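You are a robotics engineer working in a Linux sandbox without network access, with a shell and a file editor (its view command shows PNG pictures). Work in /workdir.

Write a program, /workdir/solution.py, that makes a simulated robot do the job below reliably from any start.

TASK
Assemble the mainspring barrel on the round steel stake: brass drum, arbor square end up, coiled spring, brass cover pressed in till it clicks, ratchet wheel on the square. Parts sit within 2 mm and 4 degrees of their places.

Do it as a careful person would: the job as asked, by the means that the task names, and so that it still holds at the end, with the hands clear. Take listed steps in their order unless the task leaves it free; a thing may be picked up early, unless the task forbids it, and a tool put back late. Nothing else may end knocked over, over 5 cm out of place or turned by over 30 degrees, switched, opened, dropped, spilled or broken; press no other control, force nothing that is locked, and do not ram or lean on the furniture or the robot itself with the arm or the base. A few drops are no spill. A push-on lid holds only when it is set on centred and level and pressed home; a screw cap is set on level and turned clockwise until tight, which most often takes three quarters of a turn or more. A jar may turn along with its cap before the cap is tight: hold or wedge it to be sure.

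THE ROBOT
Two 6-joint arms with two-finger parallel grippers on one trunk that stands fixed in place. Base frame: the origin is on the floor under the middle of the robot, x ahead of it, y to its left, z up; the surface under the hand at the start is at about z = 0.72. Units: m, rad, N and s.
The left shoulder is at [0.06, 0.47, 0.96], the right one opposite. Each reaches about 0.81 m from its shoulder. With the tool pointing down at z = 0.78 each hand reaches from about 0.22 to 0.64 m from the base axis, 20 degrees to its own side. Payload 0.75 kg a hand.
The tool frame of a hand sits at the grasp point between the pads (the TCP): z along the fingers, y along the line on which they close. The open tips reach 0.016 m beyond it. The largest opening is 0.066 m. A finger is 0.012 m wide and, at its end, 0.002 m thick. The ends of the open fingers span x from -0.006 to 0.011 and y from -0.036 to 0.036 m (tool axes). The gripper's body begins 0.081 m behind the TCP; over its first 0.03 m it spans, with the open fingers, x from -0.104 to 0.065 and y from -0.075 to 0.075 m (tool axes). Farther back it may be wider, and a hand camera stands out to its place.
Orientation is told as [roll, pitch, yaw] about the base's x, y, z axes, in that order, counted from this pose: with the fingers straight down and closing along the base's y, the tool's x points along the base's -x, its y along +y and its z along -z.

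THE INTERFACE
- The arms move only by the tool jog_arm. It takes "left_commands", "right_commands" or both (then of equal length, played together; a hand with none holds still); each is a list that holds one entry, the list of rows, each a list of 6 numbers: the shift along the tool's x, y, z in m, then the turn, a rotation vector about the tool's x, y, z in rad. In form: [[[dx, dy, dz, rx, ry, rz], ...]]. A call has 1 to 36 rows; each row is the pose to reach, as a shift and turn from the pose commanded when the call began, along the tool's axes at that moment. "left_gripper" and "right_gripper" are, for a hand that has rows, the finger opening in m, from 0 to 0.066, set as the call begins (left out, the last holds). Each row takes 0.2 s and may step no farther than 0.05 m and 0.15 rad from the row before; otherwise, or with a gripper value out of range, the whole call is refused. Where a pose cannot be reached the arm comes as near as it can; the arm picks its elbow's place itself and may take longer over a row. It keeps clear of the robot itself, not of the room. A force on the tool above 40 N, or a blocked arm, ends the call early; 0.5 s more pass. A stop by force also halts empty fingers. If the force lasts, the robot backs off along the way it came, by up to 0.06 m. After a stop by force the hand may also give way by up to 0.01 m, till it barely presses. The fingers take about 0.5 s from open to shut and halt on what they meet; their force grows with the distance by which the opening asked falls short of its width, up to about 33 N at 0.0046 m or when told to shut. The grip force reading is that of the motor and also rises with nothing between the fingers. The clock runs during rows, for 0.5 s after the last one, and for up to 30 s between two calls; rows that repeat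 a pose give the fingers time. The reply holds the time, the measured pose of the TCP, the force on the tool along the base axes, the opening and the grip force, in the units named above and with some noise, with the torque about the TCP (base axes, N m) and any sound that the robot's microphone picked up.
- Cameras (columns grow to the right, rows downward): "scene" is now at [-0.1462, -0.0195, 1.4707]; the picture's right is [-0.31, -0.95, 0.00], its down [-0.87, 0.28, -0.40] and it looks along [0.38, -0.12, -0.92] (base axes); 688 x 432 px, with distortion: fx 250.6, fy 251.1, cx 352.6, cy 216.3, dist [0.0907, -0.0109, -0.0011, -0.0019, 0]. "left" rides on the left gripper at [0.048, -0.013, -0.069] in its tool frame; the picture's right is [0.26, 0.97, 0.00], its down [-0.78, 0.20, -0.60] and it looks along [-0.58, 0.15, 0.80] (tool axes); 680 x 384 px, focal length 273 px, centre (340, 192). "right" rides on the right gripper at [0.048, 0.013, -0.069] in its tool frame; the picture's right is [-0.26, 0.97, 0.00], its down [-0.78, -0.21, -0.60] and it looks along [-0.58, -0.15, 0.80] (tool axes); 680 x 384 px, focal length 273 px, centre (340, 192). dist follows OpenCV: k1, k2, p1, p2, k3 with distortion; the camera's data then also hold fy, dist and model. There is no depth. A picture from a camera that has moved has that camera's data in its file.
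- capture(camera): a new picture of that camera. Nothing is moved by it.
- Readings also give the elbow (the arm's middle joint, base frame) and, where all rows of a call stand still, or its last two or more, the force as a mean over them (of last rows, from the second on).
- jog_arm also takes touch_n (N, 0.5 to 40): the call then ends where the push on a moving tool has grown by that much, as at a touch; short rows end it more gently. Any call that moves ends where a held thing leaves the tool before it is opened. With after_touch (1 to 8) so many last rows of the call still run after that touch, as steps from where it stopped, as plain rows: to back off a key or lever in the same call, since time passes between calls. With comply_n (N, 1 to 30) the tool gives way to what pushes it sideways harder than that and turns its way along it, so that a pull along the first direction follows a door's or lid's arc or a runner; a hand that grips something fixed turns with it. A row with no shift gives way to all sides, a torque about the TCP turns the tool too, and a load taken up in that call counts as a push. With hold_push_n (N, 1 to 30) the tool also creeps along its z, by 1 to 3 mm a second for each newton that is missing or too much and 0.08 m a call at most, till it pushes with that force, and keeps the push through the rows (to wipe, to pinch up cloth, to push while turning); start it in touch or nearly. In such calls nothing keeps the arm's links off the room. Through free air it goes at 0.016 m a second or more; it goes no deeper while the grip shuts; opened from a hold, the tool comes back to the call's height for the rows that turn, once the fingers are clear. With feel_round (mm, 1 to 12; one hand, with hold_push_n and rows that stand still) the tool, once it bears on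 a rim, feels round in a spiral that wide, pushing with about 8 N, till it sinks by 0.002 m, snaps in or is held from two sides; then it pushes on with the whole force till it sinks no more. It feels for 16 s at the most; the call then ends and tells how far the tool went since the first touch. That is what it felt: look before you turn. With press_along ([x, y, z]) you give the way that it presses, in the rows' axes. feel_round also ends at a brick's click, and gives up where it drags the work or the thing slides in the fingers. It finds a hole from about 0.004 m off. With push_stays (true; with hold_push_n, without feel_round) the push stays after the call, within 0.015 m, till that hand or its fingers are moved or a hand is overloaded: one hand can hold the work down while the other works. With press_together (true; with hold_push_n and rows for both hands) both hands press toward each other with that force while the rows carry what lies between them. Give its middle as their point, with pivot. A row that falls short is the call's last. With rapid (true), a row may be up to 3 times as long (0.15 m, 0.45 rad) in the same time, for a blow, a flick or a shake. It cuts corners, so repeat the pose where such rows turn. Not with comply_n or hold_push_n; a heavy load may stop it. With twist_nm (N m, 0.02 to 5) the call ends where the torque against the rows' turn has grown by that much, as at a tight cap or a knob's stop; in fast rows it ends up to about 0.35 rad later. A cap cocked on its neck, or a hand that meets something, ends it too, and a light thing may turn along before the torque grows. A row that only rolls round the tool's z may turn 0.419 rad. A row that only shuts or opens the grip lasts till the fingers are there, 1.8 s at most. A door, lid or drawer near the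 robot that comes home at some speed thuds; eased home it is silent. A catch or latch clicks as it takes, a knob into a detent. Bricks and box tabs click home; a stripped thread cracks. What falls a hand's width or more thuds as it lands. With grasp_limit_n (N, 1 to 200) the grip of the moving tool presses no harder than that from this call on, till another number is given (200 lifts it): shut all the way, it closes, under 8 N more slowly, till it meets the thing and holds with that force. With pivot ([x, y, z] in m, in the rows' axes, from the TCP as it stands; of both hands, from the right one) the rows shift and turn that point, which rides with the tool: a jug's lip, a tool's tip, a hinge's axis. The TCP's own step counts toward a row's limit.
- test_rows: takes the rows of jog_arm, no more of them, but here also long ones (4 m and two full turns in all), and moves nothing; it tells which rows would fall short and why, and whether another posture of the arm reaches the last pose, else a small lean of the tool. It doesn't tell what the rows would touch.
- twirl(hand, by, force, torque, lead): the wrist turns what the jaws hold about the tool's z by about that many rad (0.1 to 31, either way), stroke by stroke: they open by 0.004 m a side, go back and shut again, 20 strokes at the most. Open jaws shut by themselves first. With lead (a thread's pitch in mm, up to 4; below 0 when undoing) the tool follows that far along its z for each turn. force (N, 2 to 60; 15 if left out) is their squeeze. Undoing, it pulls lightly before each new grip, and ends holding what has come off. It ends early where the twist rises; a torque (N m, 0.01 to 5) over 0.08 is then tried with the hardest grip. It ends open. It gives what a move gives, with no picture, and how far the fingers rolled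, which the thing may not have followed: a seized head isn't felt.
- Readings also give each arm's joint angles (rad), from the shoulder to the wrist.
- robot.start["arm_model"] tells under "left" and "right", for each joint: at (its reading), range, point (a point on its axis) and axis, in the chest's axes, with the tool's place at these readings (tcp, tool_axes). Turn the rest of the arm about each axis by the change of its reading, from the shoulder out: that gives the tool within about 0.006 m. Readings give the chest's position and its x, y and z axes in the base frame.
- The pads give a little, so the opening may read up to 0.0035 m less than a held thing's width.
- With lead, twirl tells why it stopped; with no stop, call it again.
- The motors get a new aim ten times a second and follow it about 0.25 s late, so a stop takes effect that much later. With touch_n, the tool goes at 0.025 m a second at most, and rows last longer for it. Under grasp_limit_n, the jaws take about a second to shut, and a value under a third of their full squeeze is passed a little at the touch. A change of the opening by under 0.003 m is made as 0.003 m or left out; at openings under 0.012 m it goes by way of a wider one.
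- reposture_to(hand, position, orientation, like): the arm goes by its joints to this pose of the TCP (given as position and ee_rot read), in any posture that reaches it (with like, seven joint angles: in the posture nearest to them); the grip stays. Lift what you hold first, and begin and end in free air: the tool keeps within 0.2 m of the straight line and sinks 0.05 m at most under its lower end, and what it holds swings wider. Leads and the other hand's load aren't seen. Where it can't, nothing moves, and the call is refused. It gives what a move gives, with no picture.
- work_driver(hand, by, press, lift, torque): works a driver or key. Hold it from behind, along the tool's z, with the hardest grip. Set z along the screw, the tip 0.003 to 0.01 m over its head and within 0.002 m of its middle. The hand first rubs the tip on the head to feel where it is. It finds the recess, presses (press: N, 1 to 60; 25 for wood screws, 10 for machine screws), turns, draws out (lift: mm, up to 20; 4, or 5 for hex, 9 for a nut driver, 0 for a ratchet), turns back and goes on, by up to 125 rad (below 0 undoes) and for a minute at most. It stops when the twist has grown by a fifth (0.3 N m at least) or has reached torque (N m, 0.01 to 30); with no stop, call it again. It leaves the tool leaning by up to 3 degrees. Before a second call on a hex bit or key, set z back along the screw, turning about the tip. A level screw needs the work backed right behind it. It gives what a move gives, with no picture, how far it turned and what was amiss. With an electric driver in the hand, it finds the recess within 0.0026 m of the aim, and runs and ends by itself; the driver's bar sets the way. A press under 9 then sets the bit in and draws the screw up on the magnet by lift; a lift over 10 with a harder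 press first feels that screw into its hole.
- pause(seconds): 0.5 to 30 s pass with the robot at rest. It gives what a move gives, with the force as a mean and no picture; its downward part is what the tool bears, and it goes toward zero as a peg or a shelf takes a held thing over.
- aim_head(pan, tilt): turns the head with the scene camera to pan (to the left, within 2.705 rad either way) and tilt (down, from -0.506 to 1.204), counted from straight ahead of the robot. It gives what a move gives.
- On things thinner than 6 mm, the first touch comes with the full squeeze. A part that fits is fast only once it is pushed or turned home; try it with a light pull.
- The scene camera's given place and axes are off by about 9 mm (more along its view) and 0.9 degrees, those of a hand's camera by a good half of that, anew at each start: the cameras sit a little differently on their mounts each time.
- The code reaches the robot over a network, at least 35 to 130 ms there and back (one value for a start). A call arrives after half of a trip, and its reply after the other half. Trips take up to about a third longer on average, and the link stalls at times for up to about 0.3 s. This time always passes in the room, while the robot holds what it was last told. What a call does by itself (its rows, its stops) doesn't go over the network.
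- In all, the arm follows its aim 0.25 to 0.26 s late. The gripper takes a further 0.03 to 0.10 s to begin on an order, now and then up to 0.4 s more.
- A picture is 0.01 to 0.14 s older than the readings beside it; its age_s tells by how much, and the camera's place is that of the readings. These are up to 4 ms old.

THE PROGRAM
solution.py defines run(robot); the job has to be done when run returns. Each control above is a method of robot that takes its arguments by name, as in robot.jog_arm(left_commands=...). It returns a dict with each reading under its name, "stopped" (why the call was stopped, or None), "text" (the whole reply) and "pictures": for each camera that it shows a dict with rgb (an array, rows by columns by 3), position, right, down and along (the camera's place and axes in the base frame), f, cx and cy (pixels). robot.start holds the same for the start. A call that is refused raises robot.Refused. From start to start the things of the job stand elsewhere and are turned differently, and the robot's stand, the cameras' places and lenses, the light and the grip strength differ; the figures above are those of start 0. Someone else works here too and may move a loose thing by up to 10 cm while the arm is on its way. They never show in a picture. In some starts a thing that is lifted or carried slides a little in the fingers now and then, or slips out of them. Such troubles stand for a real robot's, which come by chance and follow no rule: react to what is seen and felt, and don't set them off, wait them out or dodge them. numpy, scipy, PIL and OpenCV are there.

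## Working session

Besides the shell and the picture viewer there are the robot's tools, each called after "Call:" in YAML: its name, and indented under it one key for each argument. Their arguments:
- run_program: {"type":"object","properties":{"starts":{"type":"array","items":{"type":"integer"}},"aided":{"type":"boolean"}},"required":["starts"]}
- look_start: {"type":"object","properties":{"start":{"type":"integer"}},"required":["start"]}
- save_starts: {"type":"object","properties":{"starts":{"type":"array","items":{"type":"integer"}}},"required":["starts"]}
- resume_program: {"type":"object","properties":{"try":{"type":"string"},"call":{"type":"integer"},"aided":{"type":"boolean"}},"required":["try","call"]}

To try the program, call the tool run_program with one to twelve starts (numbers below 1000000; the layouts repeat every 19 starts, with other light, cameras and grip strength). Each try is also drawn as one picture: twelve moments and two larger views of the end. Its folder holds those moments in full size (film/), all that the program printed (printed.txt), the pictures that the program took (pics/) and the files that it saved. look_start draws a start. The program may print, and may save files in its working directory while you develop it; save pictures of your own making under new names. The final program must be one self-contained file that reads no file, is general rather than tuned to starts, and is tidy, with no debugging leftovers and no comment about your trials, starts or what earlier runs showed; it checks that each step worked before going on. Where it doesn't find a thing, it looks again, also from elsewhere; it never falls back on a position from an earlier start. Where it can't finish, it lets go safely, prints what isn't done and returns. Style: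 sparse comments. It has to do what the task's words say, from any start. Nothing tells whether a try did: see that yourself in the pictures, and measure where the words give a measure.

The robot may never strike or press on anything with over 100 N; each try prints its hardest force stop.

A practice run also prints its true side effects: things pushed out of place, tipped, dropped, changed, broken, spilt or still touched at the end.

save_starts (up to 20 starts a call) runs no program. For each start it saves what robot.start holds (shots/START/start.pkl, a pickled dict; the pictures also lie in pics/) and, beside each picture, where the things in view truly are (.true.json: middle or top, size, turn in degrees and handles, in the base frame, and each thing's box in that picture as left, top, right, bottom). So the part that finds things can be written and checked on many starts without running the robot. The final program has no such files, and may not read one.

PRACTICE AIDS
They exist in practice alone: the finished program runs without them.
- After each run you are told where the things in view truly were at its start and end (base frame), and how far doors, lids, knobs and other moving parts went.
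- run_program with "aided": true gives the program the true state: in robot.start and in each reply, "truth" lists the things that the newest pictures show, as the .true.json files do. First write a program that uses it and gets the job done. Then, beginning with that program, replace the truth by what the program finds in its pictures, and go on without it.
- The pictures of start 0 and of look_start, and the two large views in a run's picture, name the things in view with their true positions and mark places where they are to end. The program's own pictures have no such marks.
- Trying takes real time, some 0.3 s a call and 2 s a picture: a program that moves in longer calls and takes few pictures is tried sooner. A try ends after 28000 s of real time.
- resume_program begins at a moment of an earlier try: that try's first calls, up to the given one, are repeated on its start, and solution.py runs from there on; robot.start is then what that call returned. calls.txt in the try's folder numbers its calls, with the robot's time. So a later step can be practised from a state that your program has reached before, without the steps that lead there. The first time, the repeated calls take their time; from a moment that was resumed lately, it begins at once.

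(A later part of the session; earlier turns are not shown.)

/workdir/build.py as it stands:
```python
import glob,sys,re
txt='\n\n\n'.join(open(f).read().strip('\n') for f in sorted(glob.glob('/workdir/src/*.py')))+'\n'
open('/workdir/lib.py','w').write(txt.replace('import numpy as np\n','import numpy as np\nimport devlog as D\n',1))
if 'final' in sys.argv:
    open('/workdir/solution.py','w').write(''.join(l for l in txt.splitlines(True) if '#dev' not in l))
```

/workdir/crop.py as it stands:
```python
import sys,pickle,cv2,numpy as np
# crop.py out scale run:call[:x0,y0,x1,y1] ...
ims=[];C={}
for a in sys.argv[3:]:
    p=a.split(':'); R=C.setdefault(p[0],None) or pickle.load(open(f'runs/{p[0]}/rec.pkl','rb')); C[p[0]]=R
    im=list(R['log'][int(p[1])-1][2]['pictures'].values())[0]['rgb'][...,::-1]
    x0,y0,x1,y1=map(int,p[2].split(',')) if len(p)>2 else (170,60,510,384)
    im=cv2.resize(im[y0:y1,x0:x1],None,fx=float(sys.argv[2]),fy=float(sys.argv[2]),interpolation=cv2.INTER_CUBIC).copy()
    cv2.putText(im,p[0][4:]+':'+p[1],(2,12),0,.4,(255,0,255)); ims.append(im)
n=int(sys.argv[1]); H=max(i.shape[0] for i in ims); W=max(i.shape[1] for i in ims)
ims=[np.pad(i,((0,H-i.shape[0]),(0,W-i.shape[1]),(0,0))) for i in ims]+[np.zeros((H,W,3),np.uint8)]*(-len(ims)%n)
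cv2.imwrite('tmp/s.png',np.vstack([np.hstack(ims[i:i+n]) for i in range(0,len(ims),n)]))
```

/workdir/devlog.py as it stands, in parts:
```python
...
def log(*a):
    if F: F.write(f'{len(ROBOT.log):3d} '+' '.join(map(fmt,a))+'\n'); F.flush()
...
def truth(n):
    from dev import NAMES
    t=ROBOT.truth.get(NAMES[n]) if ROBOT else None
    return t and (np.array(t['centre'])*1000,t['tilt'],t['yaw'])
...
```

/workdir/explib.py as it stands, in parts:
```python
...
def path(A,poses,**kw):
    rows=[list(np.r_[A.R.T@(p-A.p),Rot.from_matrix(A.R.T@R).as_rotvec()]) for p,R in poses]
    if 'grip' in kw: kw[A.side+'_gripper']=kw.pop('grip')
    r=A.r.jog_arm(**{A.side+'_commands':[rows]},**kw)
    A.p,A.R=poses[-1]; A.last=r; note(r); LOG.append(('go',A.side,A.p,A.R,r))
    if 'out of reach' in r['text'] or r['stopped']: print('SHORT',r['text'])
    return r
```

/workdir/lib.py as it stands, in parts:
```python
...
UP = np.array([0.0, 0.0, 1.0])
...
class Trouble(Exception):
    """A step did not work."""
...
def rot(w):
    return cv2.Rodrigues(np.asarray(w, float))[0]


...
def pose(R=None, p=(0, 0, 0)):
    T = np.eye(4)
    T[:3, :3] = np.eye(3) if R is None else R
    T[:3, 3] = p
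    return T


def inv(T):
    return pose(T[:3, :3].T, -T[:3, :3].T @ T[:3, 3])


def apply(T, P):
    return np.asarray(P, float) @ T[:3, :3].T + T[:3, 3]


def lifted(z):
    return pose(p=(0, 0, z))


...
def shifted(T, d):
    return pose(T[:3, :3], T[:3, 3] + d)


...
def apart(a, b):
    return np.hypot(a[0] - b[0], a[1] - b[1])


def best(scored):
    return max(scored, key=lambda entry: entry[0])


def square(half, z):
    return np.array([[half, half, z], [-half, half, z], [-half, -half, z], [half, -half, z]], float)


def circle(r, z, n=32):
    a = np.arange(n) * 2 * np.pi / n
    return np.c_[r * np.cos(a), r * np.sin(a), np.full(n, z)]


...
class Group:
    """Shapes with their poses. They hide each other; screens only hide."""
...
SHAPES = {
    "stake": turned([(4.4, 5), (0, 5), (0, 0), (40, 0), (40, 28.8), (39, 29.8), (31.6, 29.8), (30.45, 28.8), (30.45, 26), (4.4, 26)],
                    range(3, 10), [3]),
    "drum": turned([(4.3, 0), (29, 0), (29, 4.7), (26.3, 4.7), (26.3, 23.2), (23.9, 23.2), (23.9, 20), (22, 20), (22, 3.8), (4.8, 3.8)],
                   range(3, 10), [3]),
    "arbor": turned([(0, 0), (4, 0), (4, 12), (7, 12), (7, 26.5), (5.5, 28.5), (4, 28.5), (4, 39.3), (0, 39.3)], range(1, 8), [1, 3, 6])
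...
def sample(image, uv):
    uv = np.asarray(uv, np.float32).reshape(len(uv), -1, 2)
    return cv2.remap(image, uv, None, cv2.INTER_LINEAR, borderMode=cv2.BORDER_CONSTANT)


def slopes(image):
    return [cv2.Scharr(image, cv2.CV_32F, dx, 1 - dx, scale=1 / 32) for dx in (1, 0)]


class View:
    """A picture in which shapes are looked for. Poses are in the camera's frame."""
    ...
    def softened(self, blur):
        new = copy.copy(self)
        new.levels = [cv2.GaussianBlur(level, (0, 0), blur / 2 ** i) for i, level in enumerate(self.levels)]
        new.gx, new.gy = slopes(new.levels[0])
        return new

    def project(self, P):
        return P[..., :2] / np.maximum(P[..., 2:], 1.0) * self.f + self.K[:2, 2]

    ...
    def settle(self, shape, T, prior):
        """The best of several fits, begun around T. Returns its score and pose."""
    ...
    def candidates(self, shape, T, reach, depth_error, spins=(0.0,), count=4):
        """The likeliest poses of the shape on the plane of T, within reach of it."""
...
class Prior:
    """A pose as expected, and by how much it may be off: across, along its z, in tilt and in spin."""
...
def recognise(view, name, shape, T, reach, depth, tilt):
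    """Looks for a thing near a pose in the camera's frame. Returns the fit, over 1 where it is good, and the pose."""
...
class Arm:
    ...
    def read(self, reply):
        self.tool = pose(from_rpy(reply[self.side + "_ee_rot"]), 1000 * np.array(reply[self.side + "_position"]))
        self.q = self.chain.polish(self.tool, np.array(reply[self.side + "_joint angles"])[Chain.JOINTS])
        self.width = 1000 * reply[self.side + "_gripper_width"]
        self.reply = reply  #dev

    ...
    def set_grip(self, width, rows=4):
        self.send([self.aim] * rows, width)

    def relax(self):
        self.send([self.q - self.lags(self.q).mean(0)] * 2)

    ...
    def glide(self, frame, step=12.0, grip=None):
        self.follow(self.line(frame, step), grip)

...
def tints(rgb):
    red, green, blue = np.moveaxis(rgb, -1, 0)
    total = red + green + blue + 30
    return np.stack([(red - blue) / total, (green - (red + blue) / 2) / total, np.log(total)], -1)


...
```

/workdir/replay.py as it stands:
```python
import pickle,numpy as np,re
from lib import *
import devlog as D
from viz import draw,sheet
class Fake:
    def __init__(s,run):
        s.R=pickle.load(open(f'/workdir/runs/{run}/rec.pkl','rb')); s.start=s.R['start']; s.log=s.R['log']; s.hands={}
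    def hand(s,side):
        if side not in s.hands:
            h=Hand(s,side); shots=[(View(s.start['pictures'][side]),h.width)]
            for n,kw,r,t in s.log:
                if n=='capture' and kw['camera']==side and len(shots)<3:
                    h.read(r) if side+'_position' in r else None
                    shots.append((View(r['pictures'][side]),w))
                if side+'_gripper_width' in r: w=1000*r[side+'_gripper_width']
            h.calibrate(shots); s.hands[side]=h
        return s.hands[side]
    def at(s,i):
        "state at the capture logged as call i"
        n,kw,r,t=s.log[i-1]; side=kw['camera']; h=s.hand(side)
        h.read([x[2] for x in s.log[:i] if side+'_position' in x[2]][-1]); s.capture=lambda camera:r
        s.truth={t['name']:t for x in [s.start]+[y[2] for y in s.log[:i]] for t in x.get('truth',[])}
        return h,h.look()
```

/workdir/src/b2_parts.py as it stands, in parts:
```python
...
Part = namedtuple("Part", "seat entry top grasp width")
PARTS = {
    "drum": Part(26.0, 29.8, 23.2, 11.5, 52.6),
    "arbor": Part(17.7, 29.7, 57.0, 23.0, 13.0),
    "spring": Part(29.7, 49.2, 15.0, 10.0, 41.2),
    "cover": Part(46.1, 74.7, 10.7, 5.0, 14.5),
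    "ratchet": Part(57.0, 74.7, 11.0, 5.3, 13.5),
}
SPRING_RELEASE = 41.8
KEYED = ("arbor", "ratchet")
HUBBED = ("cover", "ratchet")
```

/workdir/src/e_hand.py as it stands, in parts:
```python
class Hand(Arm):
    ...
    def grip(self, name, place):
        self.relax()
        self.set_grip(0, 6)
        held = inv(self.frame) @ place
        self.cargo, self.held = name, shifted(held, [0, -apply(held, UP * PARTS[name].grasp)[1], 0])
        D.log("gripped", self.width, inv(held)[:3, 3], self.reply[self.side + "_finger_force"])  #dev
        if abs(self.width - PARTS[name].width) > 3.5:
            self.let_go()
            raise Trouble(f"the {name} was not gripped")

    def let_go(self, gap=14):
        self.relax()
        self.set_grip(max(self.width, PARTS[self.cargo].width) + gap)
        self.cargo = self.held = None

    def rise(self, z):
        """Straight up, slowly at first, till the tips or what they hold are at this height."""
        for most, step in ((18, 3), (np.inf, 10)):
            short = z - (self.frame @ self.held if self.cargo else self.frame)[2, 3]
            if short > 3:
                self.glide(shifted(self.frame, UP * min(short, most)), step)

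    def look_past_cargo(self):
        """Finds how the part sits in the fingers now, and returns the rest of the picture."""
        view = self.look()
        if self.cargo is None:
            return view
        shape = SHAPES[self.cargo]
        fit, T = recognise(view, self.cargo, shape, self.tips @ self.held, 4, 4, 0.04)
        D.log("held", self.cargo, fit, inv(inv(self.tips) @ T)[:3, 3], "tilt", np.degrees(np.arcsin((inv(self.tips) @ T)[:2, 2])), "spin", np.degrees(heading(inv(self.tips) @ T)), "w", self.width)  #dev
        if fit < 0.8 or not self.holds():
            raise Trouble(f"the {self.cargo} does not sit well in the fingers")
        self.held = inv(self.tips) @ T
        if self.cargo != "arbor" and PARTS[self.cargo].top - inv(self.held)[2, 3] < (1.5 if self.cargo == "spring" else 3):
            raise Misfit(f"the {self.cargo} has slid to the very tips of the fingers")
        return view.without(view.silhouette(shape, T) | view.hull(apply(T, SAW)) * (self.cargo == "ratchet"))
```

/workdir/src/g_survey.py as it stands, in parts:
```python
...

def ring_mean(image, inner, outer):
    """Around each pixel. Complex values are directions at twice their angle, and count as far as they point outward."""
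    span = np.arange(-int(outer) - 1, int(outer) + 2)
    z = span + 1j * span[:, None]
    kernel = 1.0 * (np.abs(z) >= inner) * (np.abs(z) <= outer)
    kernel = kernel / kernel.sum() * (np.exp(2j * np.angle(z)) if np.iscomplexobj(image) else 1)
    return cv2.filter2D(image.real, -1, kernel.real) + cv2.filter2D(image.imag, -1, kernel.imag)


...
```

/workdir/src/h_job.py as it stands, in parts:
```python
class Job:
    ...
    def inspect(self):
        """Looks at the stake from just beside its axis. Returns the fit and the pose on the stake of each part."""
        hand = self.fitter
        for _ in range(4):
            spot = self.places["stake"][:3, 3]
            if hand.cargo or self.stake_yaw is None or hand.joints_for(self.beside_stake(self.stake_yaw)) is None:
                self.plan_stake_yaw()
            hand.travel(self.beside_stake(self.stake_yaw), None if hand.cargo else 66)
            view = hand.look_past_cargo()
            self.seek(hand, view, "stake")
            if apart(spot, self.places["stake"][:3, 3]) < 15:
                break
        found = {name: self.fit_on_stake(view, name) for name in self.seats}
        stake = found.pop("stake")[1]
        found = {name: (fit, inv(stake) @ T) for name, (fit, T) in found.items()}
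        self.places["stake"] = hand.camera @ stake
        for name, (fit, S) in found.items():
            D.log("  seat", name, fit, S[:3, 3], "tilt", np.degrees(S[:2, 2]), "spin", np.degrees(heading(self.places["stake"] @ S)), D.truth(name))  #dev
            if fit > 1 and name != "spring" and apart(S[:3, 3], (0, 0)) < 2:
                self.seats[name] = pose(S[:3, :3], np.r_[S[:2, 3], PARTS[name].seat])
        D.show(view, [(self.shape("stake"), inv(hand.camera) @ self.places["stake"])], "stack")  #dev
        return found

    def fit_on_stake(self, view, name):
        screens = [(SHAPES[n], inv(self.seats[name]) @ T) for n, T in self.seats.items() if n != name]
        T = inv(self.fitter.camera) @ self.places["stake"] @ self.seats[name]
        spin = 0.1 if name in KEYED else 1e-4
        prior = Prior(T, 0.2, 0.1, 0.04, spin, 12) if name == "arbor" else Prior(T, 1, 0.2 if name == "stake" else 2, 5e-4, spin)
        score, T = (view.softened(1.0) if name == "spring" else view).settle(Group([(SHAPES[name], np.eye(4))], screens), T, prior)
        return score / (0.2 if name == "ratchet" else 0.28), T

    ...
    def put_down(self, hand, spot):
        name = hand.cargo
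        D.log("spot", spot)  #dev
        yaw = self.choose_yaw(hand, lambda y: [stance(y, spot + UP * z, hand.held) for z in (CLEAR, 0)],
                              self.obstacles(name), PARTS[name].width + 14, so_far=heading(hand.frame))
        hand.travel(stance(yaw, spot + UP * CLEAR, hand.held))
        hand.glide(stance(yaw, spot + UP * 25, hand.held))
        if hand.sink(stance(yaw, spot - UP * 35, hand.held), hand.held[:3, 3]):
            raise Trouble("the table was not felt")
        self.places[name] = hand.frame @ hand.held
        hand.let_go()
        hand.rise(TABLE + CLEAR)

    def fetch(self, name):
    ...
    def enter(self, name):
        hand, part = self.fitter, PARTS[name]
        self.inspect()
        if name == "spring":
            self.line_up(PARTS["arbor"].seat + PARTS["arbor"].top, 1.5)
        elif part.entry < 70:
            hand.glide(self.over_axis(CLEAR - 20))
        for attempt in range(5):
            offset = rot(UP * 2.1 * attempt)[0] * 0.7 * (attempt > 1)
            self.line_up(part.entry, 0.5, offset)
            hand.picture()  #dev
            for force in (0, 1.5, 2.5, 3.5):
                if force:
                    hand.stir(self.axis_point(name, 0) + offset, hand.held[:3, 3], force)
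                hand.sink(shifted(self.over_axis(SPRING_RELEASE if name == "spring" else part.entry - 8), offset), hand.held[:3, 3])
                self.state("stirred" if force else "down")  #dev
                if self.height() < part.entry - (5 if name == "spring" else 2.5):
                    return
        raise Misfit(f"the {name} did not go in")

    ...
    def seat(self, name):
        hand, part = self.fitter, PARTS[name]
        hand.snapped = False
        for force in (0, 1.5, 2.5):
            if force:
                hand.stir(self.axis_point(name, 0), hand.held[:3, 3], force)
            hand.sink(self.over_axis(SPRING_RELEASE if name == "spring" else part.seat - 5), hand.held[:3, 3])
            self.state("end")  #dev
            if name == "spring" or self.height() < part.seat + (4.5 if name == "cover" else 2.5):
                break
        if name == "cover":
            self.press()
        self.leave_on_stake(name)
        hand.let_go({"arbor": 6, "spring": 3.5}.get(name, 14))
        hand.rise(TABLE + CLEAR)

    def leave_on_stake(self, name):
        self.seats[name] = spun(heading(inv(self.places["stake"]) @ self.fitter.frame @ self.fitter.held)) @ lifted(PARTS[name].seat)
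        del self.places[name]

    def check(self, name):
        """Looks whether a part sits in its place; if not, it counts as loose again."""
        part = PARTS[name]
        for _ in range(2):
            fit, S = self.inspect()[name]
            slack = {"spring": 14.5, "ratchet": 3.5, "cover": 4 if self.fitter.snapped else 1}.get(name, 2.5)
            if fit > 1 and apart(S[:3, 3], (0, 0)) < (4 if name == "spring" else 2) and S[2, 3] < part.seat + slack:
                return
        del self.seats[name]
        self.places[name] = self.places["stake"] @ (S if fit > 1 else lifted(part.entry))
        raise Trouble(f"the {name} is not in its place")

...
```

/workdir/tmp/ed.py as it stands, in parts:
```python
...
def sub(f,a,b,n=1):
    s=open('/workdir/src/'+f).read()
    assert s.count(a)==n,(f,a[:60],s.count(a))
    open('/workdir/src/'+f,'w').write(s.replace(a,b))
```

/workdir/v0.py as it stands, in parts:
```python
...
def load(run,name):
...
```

```bash
cd /workdir; python3 crop.py 3 1.3 023_start69:165 023_start69:168 023_start69:178 023_start70:134 023_start70:148 023_start70:163 023_start74:130 023_start74:142 023_start74:144; for s in 69 70 74; do python3 - <<E
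import pickle,numpy as np
R=pickle.load(open('runs/023_start$s/rec.pkl','rb'))
a={69:(165,180),70:(132,150),74:(128,145)}[$s]
print('#$s')
for i in range(*a):
    n,kw,r,t=R['log'][i-1]
    tr={t['name']:t for t in r.get('truth',[])}
    print(i,n,kw.get('left_gripper'),r.get('left_position'),r.get('left_gripper_width'),r.get('left_finger_force'),r.get('left_contact_force'),[(k[-6:],v['centre'],v['tilt']) for k,v in tr.items() if k in('coiled mainspring','toothed barrel drum')] if n=='capture' else '')
E
done
```

```text
#69
165 capture None None None None None [('l drum', [0.471, 0.049, 0.757], 0), ('spring', [0.47, 0.049, 0.807], 1)]
166 jog_arm None [0.4624, 0.0431, 0.8198] 0.0408 32.6 [-7.2, 9.4, 0.7] 
167 jog_arm None [0.4625, 0.0424, 0.7952] 0.0408 32.4 [-6.9, 10.1, 0.7] 
168 capture None None None None None [('l drum', [0.471, 0.049, 0.757], 0), ('spring', [0.471, 0.05, 0.782], 1)]
169 capture None None None None None [('l drum', [0.471, 0.049, 0.757], 0), ('spring', [0.471, 0.05, 0.782], 1)]
170 jog_arm None [0.4622, 0.0417, 0.7914] 0.0408 32.9 [-7.5, 11.3, 0.1] 
171 jog_arm None [0.4625, 0.0409, 0.7885] 0.0408 33.1 [2.9, -3.9, 2.1] 
172 jog_arm None [0.4617, 0.0432, 0.7835] 0.0408 33.4 [-2.9, 4.8, 1.2] 
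173 jog_arm None [0.4613, 0.0432, 0.7818] 0.0408 33.4 [6.4, -8.7, -1.2] 
174 jog_arm 0.044700000000000004 [0.4612, 0.0432, 0.7813] 0.0413 0.1 [5.6, -8.6, -1.3] 
175 jog_arm None [0.4603, 0.043, 0.7955] 0.0413 0.1 [3.8, -7.2, -6.2] 
176 jog_arm None [0.4589, 0.0445, 0.821] 0.0413 0.1 [-0.2, -0.1, -5.8] 
177 jog_arm 0.066 [0.4409, 0.0459, 0.8245] 0.0415 0.1 [8.5, -11.9, -4.6] 
178 capture None None None None None [('l drum', [0.449, 0.052, 0.8], 1), ('spring', [0.449, 0.053, 0.811], 1)]
179 jog_arm 0.066 [0.4234, 0.0396, 0.8226] 0.0415 0.1 [6.9, -11.5, -5.0] 
#70
132 capture None None None None None [('l drum', [0.42, 0.05, 0.757], 0), ('spring', [0.42, 0.049, 0.808], 2)]
133 jog_arm None [0.4154, 0.0493, 0.7989] 0.041 32.8 [0.8, -1.1, 1.8] 
134 capture None None None None None [('l drum', [0.42, 0.05, 0.757], 0), ('spring', [0.42, 0.051, 0.783], 2)]
135 jog_arm None [0.4148, 0.0492, 0.7979] 0.041 33.4 [-1.6, 2.9, 1.4] 
136 jog_arm None [0.4147, 0.0492, 0.7977] 0.041 32.9 [-1.6, 3.8, 1.7] 
137 jog_arm None [0.415, 0.0484, 0.7967] 0.041 32.8 [0.8, -4.0, 1.1] 
138 capture None None None None None [('l drum', [0.42, 0.05, 0.757], 0), ('spring', [0.42, 0.05, 0.781], 2)]
139 jog_arm None [0.4138, 0.049, 0.792] 0.041 33.3 [-0.5, -0.3, 1.3] 
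140 jog_arm None [0.4151, 0.0484, 0.7881] 0.041 33.3 [-2.8, 3.4, 1.8] 
141 jog_arm None [0.4148, 0.0491, 0.7862] 0.041 33.3 [-4.7, 8.8, 4.7] 
142 jog_arm None [0.4154, 0.0476, 0.7853] 0.041 32.5 [0.4, -1.5, 2.5] 
143 jog_arm None [0.4152, 0.0476, 0.7849] 0.041 33.0 [3.6, -4.9, -0.6] 
144 jog_arm 0.044700000000000004 [0.4151, 0.0474, 0.7848] 0.0418 0.0 [3.8, -7.7, 0.4] 
145 jog_arm None [0.4144, 0.047, 0.8005] 0.0418 0.1 [5.5, -7.6, -6.3] 
146 jog_arm None [0.4125, 0.0481, 0.8201] 0.0418 0.1 [0.2, 1.7, -6.3] 
147 jog_arm 0.066 [0.3972, 0.0514, 0.833] 0.0659 0.1 [5.9, -10.2, -1.5] 
148 capture None None None None None [('l drum', [0.398, 0.065, 0.761], 0), ('spring', [0.399, 0.065, 0.761], 0)]
149 jog_arm None [0.4065, 0.52, 1.0169] 0.0659 0.1 [7.4, 0.9, 0.8] 
#74
128 capture None None None None None [('l drum', [0.47, 0.1, 0.757], 0), ('spring', [0.469, 0.099, 0.809], 1)]
129 jog_arm None [0.4658, 0.0952, 0.7971] 0.04 32.7 [-7.8, 9.5, 0.2] 
130 capture None None None None None [('l drum', [0.47, 0.1, 0.757], 0), ('spring', [0.471, 0.1, 0.783], 1)]
131 jog_arm None [0.4658, 0.0949, 0.7971] 0.04 33.0 [-6.0, 7.7, 0.7] 
132 jog_arm None [0.4642, 0.0946, 0.7969] 0.04 33.0 [1.3, -1.6, 1.4] 
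133 capture None None None None None [('l drum', [0.47, 0.1, 0.757], 0), ('spring', [0.47, 0.099, 0.783], 2)]
134 jog_arm None [0.4645, 0.0959, 0.7899] 0.04 33.0 [-8.7, 9.5, 0.3] 
135 jog_arm None [0.4633, 0.0965, 0.7864] 0.04 32.7 [-2.5, 4.4, 3.8] 
136 jog_arm None [0.4639, 0.0943, 0.7814] 0.04 33.1 [4.0, -3.5, 3.7] 
137 jog_arm None [0.4647, 0.0939, 0.783] 0.04 33.5 [-6.8, 7.3, -0.9] 
138 jog_arm 0.044700000000000004 [0.4647, 0.0935, 0.783] 0.0451 0.0 [3.9, -3.9, -0.5] 
139 jog_arm None [0.4651, 0.0929, 0.8003] 0.0451 0.0 [-0.1, -0.3, -3.6] 
140 jog_arm None [0.4655, 0.0925, 0.8292] 0.0451 0.0 [0.3, -1.3, -4.1] 
141 jog_arm 0.066 [0.4451, 0.0915, 0.8289] 0.0661 0.1 [6.6, -9.7, -1.9] 
142 capture None None None None None [('l drum', [0.472, 0.098, 0.757], 0), ('spring', [0.473, 0.098, 0.757], 0)]
143 jog_arm 0.066 [0.4481, 0.0889, 0.8313] 0.0661 0.0 [-6.3, 8.5, 0.6] 
144 capture None None None None None [('l drum', [0.472, 0.098, 0.757], 0), ('spring', [0.473, 0.098, 0.757], 0)]
```

View /workdir/tmp/s.png

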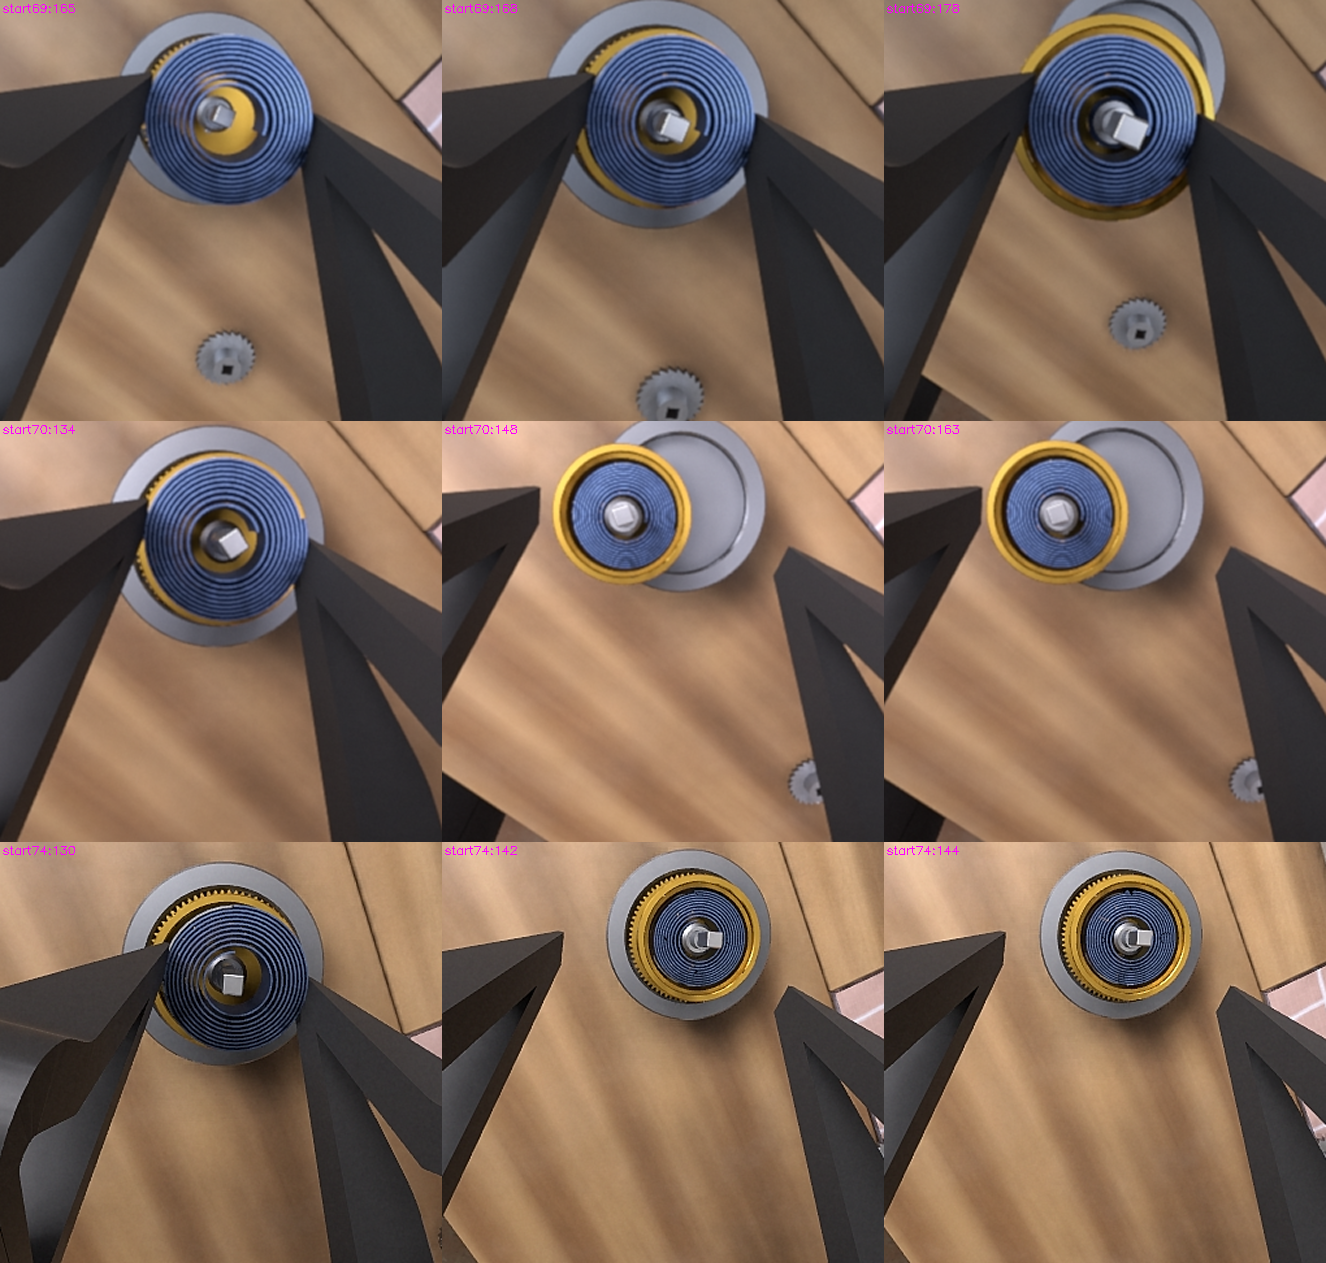

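```bash
cd /workdir; cat > tmp/rel.py <<'E'
import sys,glob,re,pickle,numpy as np
for d in sorted(sum([glob.glob(f'runs/{r}_start*') for r in sys.argv[1:]],[])):
    L=open(d+'/log.txt').read().split('\n')
    try:
        i0=[i for i,l in enumerate(L) if '===== spring' in l][0]
        ie=[i for i,l in enumerate(L) if i>i0 and re.match(r' *\d+ end ',l)][0]
    except IndexError: continue
    h=[l for l in L[i0:ie] if 'held spring' in l][-1]
    num=lambda s:[float(x) for x in re.findall(r'-?\d+\.?\d*',s)]
    hn=num(h); call=int(L[ie].split()[0]); foot=num(L[ie])[3]
    R=pickle.load(open(d+'/rec.pkl','rb'))['log']
    side='left' if 'left_commands' in R[call-1][1] else 'right'
    z=lambda i:1000*R[i-1][2][side+'_position'][2]
    cap=max(i for i in range(1,call) if R[i-1][0]=='capture'); pre=max(i for i in range(1,cap) if R[i-1][0]=='jog_arm')
    tz=[1000*t['centre'][2] for t in R[cap-1][2]['truth'] if t['name']=='coiled mainspring'][0]-720-7.5
    k=[i for i in range(call,call+4) if side+'_gripper' in R[i-1][1]][0]
    lean=np.radians(abs(hn[5])); grasp=hn[4]
    drop=z(k)-z(call)
    seat=[l for l in L[ie:] if 'seat spring' in l]
    st=[l for l in L[ie:] if 'refind stake' in l][0]
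    print(d[5:],f'grasp {grasp:5.1f} lean {hn[5]:.0f} {hn[6]:5.1f} foot {foot+drop:.1f} true {tz+z(k)-z(pre):.1f} drop {drop:4.1f} corner {foot+drop+grasp-4.9*np.sin(lean):.1f} w {1000*R[k-1][2][side+"_gripper_width"]:.1f}', 'seat',num(seat[0])[1:5] if seat else '', 'd',num(st)[2:4])
E
python3 tmp/rel.py 021 022 023
```

```text
021_start38 grasp   7.3 lean -25  -2.6 foot 44.8 true 44.1 drop  2.6 corner 50.0 w 55.6 seat [2.09, -1.5, 0.9, 36.2] d [-0.4, 2.3]
021_start42 grasp   9.9 lean -24   0.3 foot 41.6 true 41.6 drop  0.8 corner 49.5 w 54.6 seat [1.73, 1.6, 0.3, 33.8] d [1.8, 1.9]
021_start44 grasp  10.5 lean -32  -3.2 foot 41.4 true 44.4 drop  1.0 corner 49.3 w 54.8 seat [1.62, -1.2, -0.3, 32.2] d [1.0, -1.4]
021_start46 grasp   9.7 lean -24  -3.7 foot 43.3 true 42.8 drop  1.0 corner 51.0 w 55.0 seat [1.69, -0.6, 2.6, 38.2] d [2.3, -6.0]
021_start47 grasp  10.3 lean -24   0.5 foot 43.1 true 43.8 drop  2.8 corner 51.4 w 55.1 seat [2.22, -1.1, -0.0, 38.5] d [-0.5, -0.3]
021_start49 grasp   9.2 lean -30   2.5 foot 43.3 true 44.6 drop  0.1 corner 50.0 w 54.9 seat [2.32, -0.6, 0.8, 39.8] d [2.1, 2.1]
021_start50 grasp  10.7 lean -28  -6.2 foot 40.6 true 41.4 drop  0.3 corner 49.0 w 55.3 seat [1.95, 0.1, 0.7, 36.5] d [1.3, -4.7]
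021_start51 grasp  10.2 lean -26  -0.7 foot 44.2 true 46.7 drop  2.4 corner 52.2 w 55.1 seat [2.03, -1.1, 0.1, 31.5] d [0.2, -0.9]
021_start52 grasp  11.2 lean -28  -2.4 foot 41.8 true 43.0 drop  1.0 corner 50.7 w 55.0 seat [1.62, -0.6, -0.5, 34.6] d [-1.4, -2.0]
021_start53 grasp   8.0 lean -31  -3.3 foot 42.8 true 43.3 drop  0.7 corner 48.3 w 55.1 seat [1.89, -0.4, -1.4, 33.3] d [-2.5, -4.9]
021_start55 grasp   9.7 lean -25  -3.5 foot 41.3 true 42.1 drop  1.1 corner 48.9 w 54.4 seat [2.19, -2.5, 0.4, 40.9] d [3.0, -2.0]
021_start56 grasp   8.9 lean -23  -3.4 foot 43.1 true 43.6 drop  3.8 corner 50.1 w 55.1 seat [2.22, -0.2, -0.3, 32.3] d [-1.4, 3.6]
022_start57 grasp   8.1 lean -26  -3.7 foot 42.3 true 42.2 drop  0.1 corner 48.3 w 45.1 seat [1.51, -1.2, -0.8, 32.8] d [-0.5, -3.3]
022_start58 grasp  11.9 lean -30  -0.9 foot 41.8 true 42.9 drop -0.7 corner 51.3 w 45.0 seat [1.53, -0.5, 1.6, 33.6] d [-0.2, -0.1]
022_start59 grasp  10.3 lean -29  -2.8 foot 44.0 true 44.5 drop  1.4 corner 51.9 w 44.7 seat [1.69, -0.4, -1.1, 33.9] d [0.1, -0.3]
022_start60 grasp  11.3 lean -27  -1.5 foot 45.3 true 46.9 drop  2.8 corner 54.4 w 44.6 seat [1.4, -1.9, -0.5, 37.4] d [-0.1, -0.3]
022_start61 grasp  11.2 lean -27  -3.1 foot 39.7 true 41.4 drop -1.2 corner 48.7 w 44.6 seat [1.85, -0.9, 0.1, 36.3] d [0.3, -2.7]
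022_start62 grasp   9.3 lean -27  -1.3 foot 41.7 true 41.6 drop  0.0 corner 48.8 w 44.5 seat [1.8, -0.5, -0.9, 32.9] d [1.1, -3.0]
022_start63 grasp   9.8 lean -31  -0.3 foot 43.8 true 43.7 drop  1.4 corner 51.1 w 44.7 seat [1.73, 0.5, -0.0, 31.6] d [0.2, -0.2]Traceback (most recent call last):
  File "/workdir/tmp/rel.py", line 15, in <module>
    tz=[1000*t['centre'][2] for t in R[cap-1][2]['truth'] if t['name']=='coiled mainspring'][0]-720-7.5
       ~~~~~~~~~~~~~~~~~~~~~~~~~~~~~~~~~~~~~~~~~~~~~~~~~~~~~~~~~~~~~~~~~~~~~~~~~~~~~~~~~~~~~^^^
IndexError: list index out of range
```

```bash
cd /workdir; cat > tmp/sprchk.py <<'E'
import sys,glob,re; sys.path.insert(0,'/workdir')
from replay import *
out=[]
for d in sorted(sum([glob.glob(f'runs/{r}_start*') for r in sys.argv[1:]],[])):
    L=open(d+'/log.txt').read().split('\n')
    c1=[int(l.split()[0]) for l in L if 'seat spring' in l][:1]; c0=[int(l.split()[0]) for l in L if 'seat arbor' in l][:1]
    if not c1: continue
    F=Fake(d[5:]); s=d[5:]
    for c in c0+c1:
        h,v=F.at(c); p=np.array(F.truth['round steel stake']['centre'])*1000; p[2]=720
        G=Group([(SHAPES['stake'],np.eye(4)),(SHAPES['drum'],lifted(26))])
        fit,T=recognise(v,'stake',G,inv(h.camera)@pose(p=p),45,10,0.07)
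        r=[]
        for rad,z in ((16,44.7),(25,49.2)):
            uv=v.project(apply(T,circle(rad,z,48))); t=tints(sample(v.rgb,uv))[:,0,0]; r.append(t[sample(v.free,uv).ravel()>0])
        s+=f' | fit {fit:.1f} coil {np.percentile(r[0],[25,50,75]).round(2)} rim {np.percentile(r[1],[0,10,50]).round(2)}'
        out.append((d,c,v.rgb.astype(np.uint8),T))
    print(s,flush=True)
pickle.dump(out,open('tmp/sprchk.pkl','wb'))
E
python3 tmp/sprchk.py 021 022 023
```

```text
021_start38 | fit 1.5 coil [0.29 0.29 0.3 ] rim [0.24 0.25 0.26] | fit 1.6 coil [-0.2  -0.2  -0.19] rim [0.21 0.24 0.26]
021_start42 | fit 1.5 coil [0.34 0.35 0.36] rim [0.29 0.3  0.31] | fit 1.6 coil [-0.15 -0.15 -0.15] rim [0.29 0.29 0.31]
021_start44 | fit 1.5 coil [0.34 0.35 0.36] rim [0.25 0.27 0.31] | fit 1.5 coil [-0.15 -0.14 -0.13] rim [0.28 0.29 0.31]
021_start46 | fit 1.5 coil [0.33 0.34 0.34] rim [0.27 0.28 0.29] | fit 1.4 coil [-0.16 -0.15 -0.15] rim [0.27 0.28 0.29]
021_start47 | fit 1.5 coil [0.35 0.36 0.38] rim [0.19 0.2  0.31] | fit 1.4 coil [-0.13 -0.12 -0.11] rim [0.17 0.19 0.31]
021_start49 | fit 1.6 coil [0.34 0.35 0.36] rim [0.25 0.26 0.31] | fit 1.5 coil [-0.16 -0.15 -0.14] rim [0.23 0.25 0.3 ]
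021_start50 | fit 1.6 coil [0.31 0.32 0.33] rim [0.19 0.23 0.25] | fit 1.5 coil [-0.17 -0.16 -0.15] rim [0.19 0.25 0.27]
021_start51 | fit 1.8 coil [0.32 0.33 0.34] rim [0.21 0.23 0.29] | fit 1.8 coil [-0.21 -0.17 -0.13] rim [0.21 0.23 0.29]
021_start52 | fit 1.6 coil [0.34 0.35 0.37] rim [0.3  0.31 0.32] | fit 1.6 coil [-0.15 -0.12 -0.11] rim [0.29 0.3  0.32]
021_start53 | fit 1.7 coil [0.35 0.35 0.36] rim [0.22 0.25 0.31] | fit 1.6 coil [-0.16 -0.13 -0.11] rim [0.26 0.28 0.31]
021_start55 | fit 1.6 coil [0.3  0.31 0.32] rim [0.24 0.24 0.26] | fit 1.6 coil [-0.23 -0.2  -0.18] rim [0.21 0.25 0.26]
021_start56 | fit 1.7 coil [0.3  0.3  0.32] rim [0.18 0.19 0.26] | fit 1.7 coil [-0.17 -0.15 -0.14] rim [0.18 0.2  0.26]
022_start57 | fit 1.5 coil [0.34 0.35 0.36] rim [0.29 0.31 0.32] | fit 1.4 coil [-0.14 -0.13 -0.12] rim [0.29 0.31 0.32]
022_start58 | fit 1.6 coil [0.33 0.34 0.36] rim [0.28 0.3  0.31] | fit 1.6 coil [-0.16 -0.15 -0.14] rim [0.28 0.3  0.3 ]
022_start59 | fit 1.6 coil [0.31 0.32 0.34] rim [0.2  0.23 0.27] | fit 1.6 coil [-0.16 -0.15 -0.14] rim [0.2  0.23 0.27]
022_start60 | fit 1.7 coil [0.33 0.34 0.35] rim [0.27 0.28 0.3 ] | fit 1.7 coil [-0.19 -0.15 -0.12] rim [0.27 0.28 0.29]
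022_start61 | fit 1.5 coil [0.33 0.34 0.36] rim [0.27 0.28 0.31] | fit 1.4 coil [-0.17 -0.16 -0.15] rim [0.27 0.27 0.31]
022_start62 | fit 1.6 coil [0.3  0.31 0.34] rim [0.25 0.26 0.28] | fit 1.2 coil [-0.23 -0.19 -0.16] rim [0.15 0.23 0.27]
022_start63 | fit 1.5 coil [0.34 0.35 0.37] rim [0.28 0.29 0.3 ] | fit 1.5 coil [-0.17 -0.16 -0.15] rim [0.28 0.29 0.3 ]
022_start64 | fit 1.7 coil [0.32 0.34 0.36] rim [0.12 0.13 0.28] | fit 1.7 coil [-0.19 -0.17 -0.15] rim [0.14 0.15 0.29]
022_start65 | fit 1.6 coil [0.36 0.37 0.38] rim [0.26 0.28 0.33] | fit 1.6 coil [-0.14 -0.13 -0.12] rim [0.27 0.29 0.33]
022_start67 | fit 1.8 coil [0.3  0.31 0.33] rim [0.25 0.26 0.28] | fit 1.7 coil [-0.2  -0.18 -0.16] rim [0.26 0.26 0.27]
022_start68 | fit 1.6 coil [0.34 0.35 0.37] rim [0.3  0.3  0.31] | fit 1.6 coil [-0.16 -0.15 -0.13] rim [0.29 0.3  0.31]
023_start66 | fit 1.7 coil [0.3  0.31 0.33] rim [0.26 0.27 0.27] | fit 1.7 coil [-0.26 -0.23 -0.17] rim [0.26 0.27 0.28]
023_start69 | fit 1.5 coil [0.28 0.29 0.31] rim [0.19 0.2  0.26] | fit 1.1 coil [-0.2  -0.17 -0.11] rim [-0.25 -0.23 -0.19]
023_start71 | fit 1.5 coil [0.37 0.37 0.39] rim [0.28 0.3  0.34] | fit 1.5 coil [-0.11 -0.1  -0.1 ] rim [0.27 0.31 0.34]
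023_start72 | fit 1.7 coil [0.34 0.35 0.36] rim [0.23 0.25 0.3 ] | fit 1.5 coil [-0.15 -0.14 -0.13] rim [0.25 0.26 0.31]
023_start73 | fit 1.5 coil [0.34 0.35 0.37] rim [0.25 0.3  0.3 ] | fit 1.5 coil [-0.14 -0.14 -0.14] rim [0.27 0.29 0.3 ]
023_start74 | fit 1.6 coil [0.33 0.34 0.36] rim [0.29 0.29 0.3 ] | fit 1.7 coil [-0.19 -0.16 -0.12] rim [0.29 0.29 0.3 ]
023_start75 | fit 1.7 coil [0.29 0.31 0.34] rim [0.12 0.14 0.21] | fit 1.7 coil [-0.17 -0.15 -0.14] rim [0.14 0.16 0.22]
```

```bash
cd /workdir; cat > tmp/sprheld.py <<'E'
import sys,glob,re,os; sys.path.insert(0,'/workdir')
from replay import *
num=lambda s:[float(x) for x in re.findall(r'-?\d+\.?\d*',s)]
if not os.path.exists('tmp/sprheld.pkl'):
    out=[]
    for d in sorted(sum([glob.glob(f'runs/{r}_start*') for r in ('021','022','023')],[])):
        L=open(d+'/log.txt').read().split('\n'); F=Fake(d[5:]); seqs=[]
        insp=False
        for l in L:
            if '===== spring' in l: insp=True
            if '===== cover' in l: insp=False
            if insp and 'gripped' in l and 'TROUBLE' not in l: seqs.append([])
            if insp and 'held spring' in l:
                n=num(l); h,v=F.at(int(n[0]))
                tr=F.truth['coiled mainspring']
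                seqs[-1].append((int(n[0]),n[2:8],v.rgb.astype(np.uint8),v.free,v.K,h.tips,h.frame,tr['centre']))
        out+=[(d,s) for s in seqs if len(s)>2]
    pickle.dump(out,open('tmp/sprheld.pkl','wb'))
out=pickle.load(open('tmp/sprheld.pkl','rb'))
def tinted(v,blur,gain=200):
    new=copy.copy(v); t=tints(cv2.GaussianBlur(v.rgb,(0,0),blur))*np.float32([gain,0,0])
    new.levels=[t.astype(np.float32)]
    for _ in range(2): new.levels.append(cv2.pyrDown(new.levels[-1]))
    new.gx,new.gy=slopes(new.levels[0]); return new
S=SHAPES['spring']
for mode,mk,tilt in [('soft1',lambda v:v.softened(1.0),.04),('soft2',lambda v:v.softened(2.0),.04),('tint1',lambda v:tinted(v,1.0),.04),('tint1.6',lambda v:tinted(v,1.6),.04),('tint1.6t',lambda v:tinted(v,1.6),.015)]:
    dev=[];sc=[];ab=[]
    for d,seq in out:
        est=[]
        for c,n,rgb,free,K,tips,frame,tr in seq:
            v=View(dict(rgb=rgb,f=K[0,0],cx=K[0,2]+.5,cy=K[1,2]+.5)); v.free=free; v=mk(v)
            if not est: held=inv(pose(rot([0,np.radians(-n[3]),0]),(n[0],0,n[2])))
            T=tips@held
            s,T=best(v.settle(S,C,Prior(C,8,4,tilt,1e-4,7.5)) for C in v.candidates(S,T,4,4,(0.0,),2)+[T])
            held=inv(tips)@T; sc.append(s)
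            mid=apply(held,UP*7.5)
            est.append(np.r_[mid,np.degrees(np.arcsin(held[:2,2]))]); 
        est=np.array(est); dev+=list(np.diff(est,axis=0)); ab.append(est[-1])
    dev=np.abs(np.array(dev)); ab=np.array(ab)
    print(mode,'step median',np.median(dev,0),'p90',np.percentile(dev,90,axis=0),'score',np.percentile(sc,[0,10,50]),'mean',ab.mean(0),'sd',ab.std(0),flush=True)
E
python3 tmp/sprheld.py
```

```text
soft1 step median [0.21 0.13 0.26 0.44 0.58] p90 [0.63 0.42 0.8  1.5  2.23] score [0.42 0.49 0.56] mean [  1.74   0.02  -1.36 -27.16  -2.26] sd [1.74 0.38 1.29 2.54 2.27]
soft2 step median [0.19 0.18 0.24 0.8  1.23] p90 [0.49 0.49 0.62 2.13 3.36] score [0.25 0.37 0.45] mean [  1.78  -0.06  -1.4  -27.03  -2.96] sd [1.74 0.38 1.4  2.87 2.29]
tint1 step median [0.33 0.26 0.47 1.56 1.44] p90 [1.12 0.64 1.52 4.52 4.23] score [0.26 0.35 0.42] mean [  1.79   0.13  -1.47 -28.31  -3.49] sd [1.64 0.44 1.34 4.81 2.5 ]
tint1.6 step median [0.31 0.21 0.55 2.02 1.57] p90 [1.08 0.67 1.57 5.16 4.88] score [0.25 0.3  0.36] mean [  1.89   0.12  -1.87 -27.43  -4.11] sd [1.96 0.52 1.52 4.64 2.86]
tint1.6t step median [0.29 0.21 0.52 0.62 0.44] p90 [0.87 0.69 1.34 1.38 1.3 ] score [0.23 0.28 0.34] mean [  1.86   0.13  -1.85 -26.95  -1.14] sd [2.06 0.49 1.37 3.04 1.12]
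```

```bash
cd /workdir; cat tmp/ed.py; python3 - <<'E'
import sys; sys.path.insert(0,'tmp'); from ed import sub
sub('b2_parts.py','SPRING_RELEASE = 41.8\n','RIM = 49.2\nSPRING_RELEASE = 42.8\n')
sub('b2_parts.py','Part(29.7, 49.2, 15.0','Part(29.7, RIM, 15.0')
sub('e_hand.py','''            self.let_go()
            raise Trouble(f"the {name} was not gripped")

    def let_go(self, gap=14):
        self.relax()
        self.set_grip(max(self.width, PARTS[self.cargo].width) + gap)
        self.cargo = self.held = None
''','''            self.let_go()
            raise Trouble(f"the {name} was not gripped")

    def let_go(self, gap=14):
        """Opens the fingers. Where they wedge in a recess, they come out of it first."""
        opening = min(66, max(self.width, PARTS[self.cargo].width) + gap)
        for _ in range(3):
            self.set_grip(opening)
            D.log("opened", self.width - opening)  #dev
            if self.width > opening - 1.0:
                break
            self.set_grip(self.width - 3.2)
            self.glide(shifted(self.frame, 2.5 * UP), 1.5)
        self.cargo = self.held = None

    def lowest(self):
        return apply(self.frame, square(1, 0) * [4.9, self.width / 2 + 1.85, 0])[:, 2].min()
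''')
sub('e_hand.py','''self.tips @ self.held, 4, 4, 0.04)''','''self.tips @ self.held, 4, 4, 0.015 if self.cargo == "spring" else 0.04)''')
sub('h_job.py','''        self.places[name] = hand.frame @ hand.held
        hand.let_go()
''','''        self.places[name] = hand.frame @ hand.held
        hand.relax()
        hand.let_go()
''')
sub('h_job.py','''part.entry - (5 if name == "spring" else 2.5)''','''part.entry - (4.5 if name == "spring" else 2.5)''')
sub('h_job.py','''        self.leave_on_stake(name)
        hand.let_go({"arbor"''','''        hand.relax()
        for _ in range(3 if name == "spring" else 0):
            over_rim = hand.lowest() - self.places["stake"][2, 3] - RIM
            D.log("over rim", over_rim)  #dev
            if over_rim > 0.8:
                break
            hand.glide(shifted(hand.frame, UP * (1.8 - over_rim)), 1.5)
        self.leave_on_stake(name)
        hand.let_go({"arbor"''')
sub('h_job.py','''        found = {name: self.fit_on_stake(view, name) for name in self.seats}
        stake = found.pop("stake")[1]
        found = {name: (fit, inv(stake) @ T) for name, (fit, T) in found.items()}
''','''        found = {name: self.fit_on_stake(view, name) for name in self.seats if name != "spring"}
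        stake = found.pop("stake")[1]
        found = {name: (fit, inv(stake) @ T) for name, (fit, T) in found.items()}
        if "spring" in self.seats:
            coil, rim = (blue_share(view, apply(stake @ self.seats["drum"], circle(r, z, 48))) for r, z in ((16, 18.7), (25, 23.2)))
            found["spring"] = 1.5 * coil, lifted(PARTS["spring"].seat if rim < 0.05 else RIM - 3)
''')
sub('h_job.py','''if fit > 1 and name != "spring" and apart(S''','''if fit > 1 and apart(S''')
sub('h_job.py','''score, T = (view.softened(1.0) if name == "spring" else view).settle(''','''score, T = view.settle(''')
sub('h_job.py','''{"spring": 14.5, "ratchet": 3.5,''','''{"ratchet": 3.5,''')
sub('h_job.py','''< (4 if name == "spring" else 2) and''','''< 2 and''')
sub('g_survey.py','''def ring_mean(''','''def blue_share(view, points):
    uv = view.project(points)
    free = sample(view.free, uv).ravel() > 0
    return (free & (tints(sample(view.rgb, uv))[:, 0, 0] < 0.02)).sum() / max(free.sum(), 1)


def ring_mean(''')
E
python3 build.py; python3 -c "import lib"; for s in 73 75; do grep -n "TROUBLE\|TOLD" runs/023_start$s/log.txt | cut -c1-220; done
```

```text
import sys
def sub(f,a,b,n=1):
    s=open('/workdir/src/'+f).read()
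    assert s.count(a)==n,(f,a[:60],s.count(a))
    open('/workdir/src/'+f,'w').write(s.replace(a,b))
20: 29 TROUBLE Lost('the drum was not found')
145:173 TOLD ['stopped in row 6 (left hand): the held thing left the tool; the commanded pose is now the measured one']
146:173 TROUBLE Trouble('the left arm stopped short: stopped in row 6 (left hand): the held thing left the tool; the commanded pose is now the measured one')
188:218 TOLD ['heard: snap']
94:111 TROUBLE Lost('the spring was not found')
173:208 TOLD ['stopped in row 6 (right hand): the held thing left the tool; the commanded pose is now the measured one']
174:208 TROUBLE Trouble('the right arm stopped short: stopped in row 6 (right hand): the held thing left the tool; the commanded pose is now the measured one')
192:234 TOLD ['stopped in row 7 (right hand): the held thing left the tool; the commanded pose is now the measured one']
193:234 TROUBLE Trouble('the right arm stopped short: stopped in row 7 (right hand): the held thing left the tool; the commanded pose is now the measured one')
239:286 TOLD ['heard: snap']Traceback (most recent call last):
  File "<string>", line 1, in <module>
    import lib
  File "/workdir/lib.py", line 255, in <module>
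    "spring": Part(29.7, RIM, 15.0, 10.0, 41.2),
                         ^^^
NameError: name 'RIM' is not defined
```

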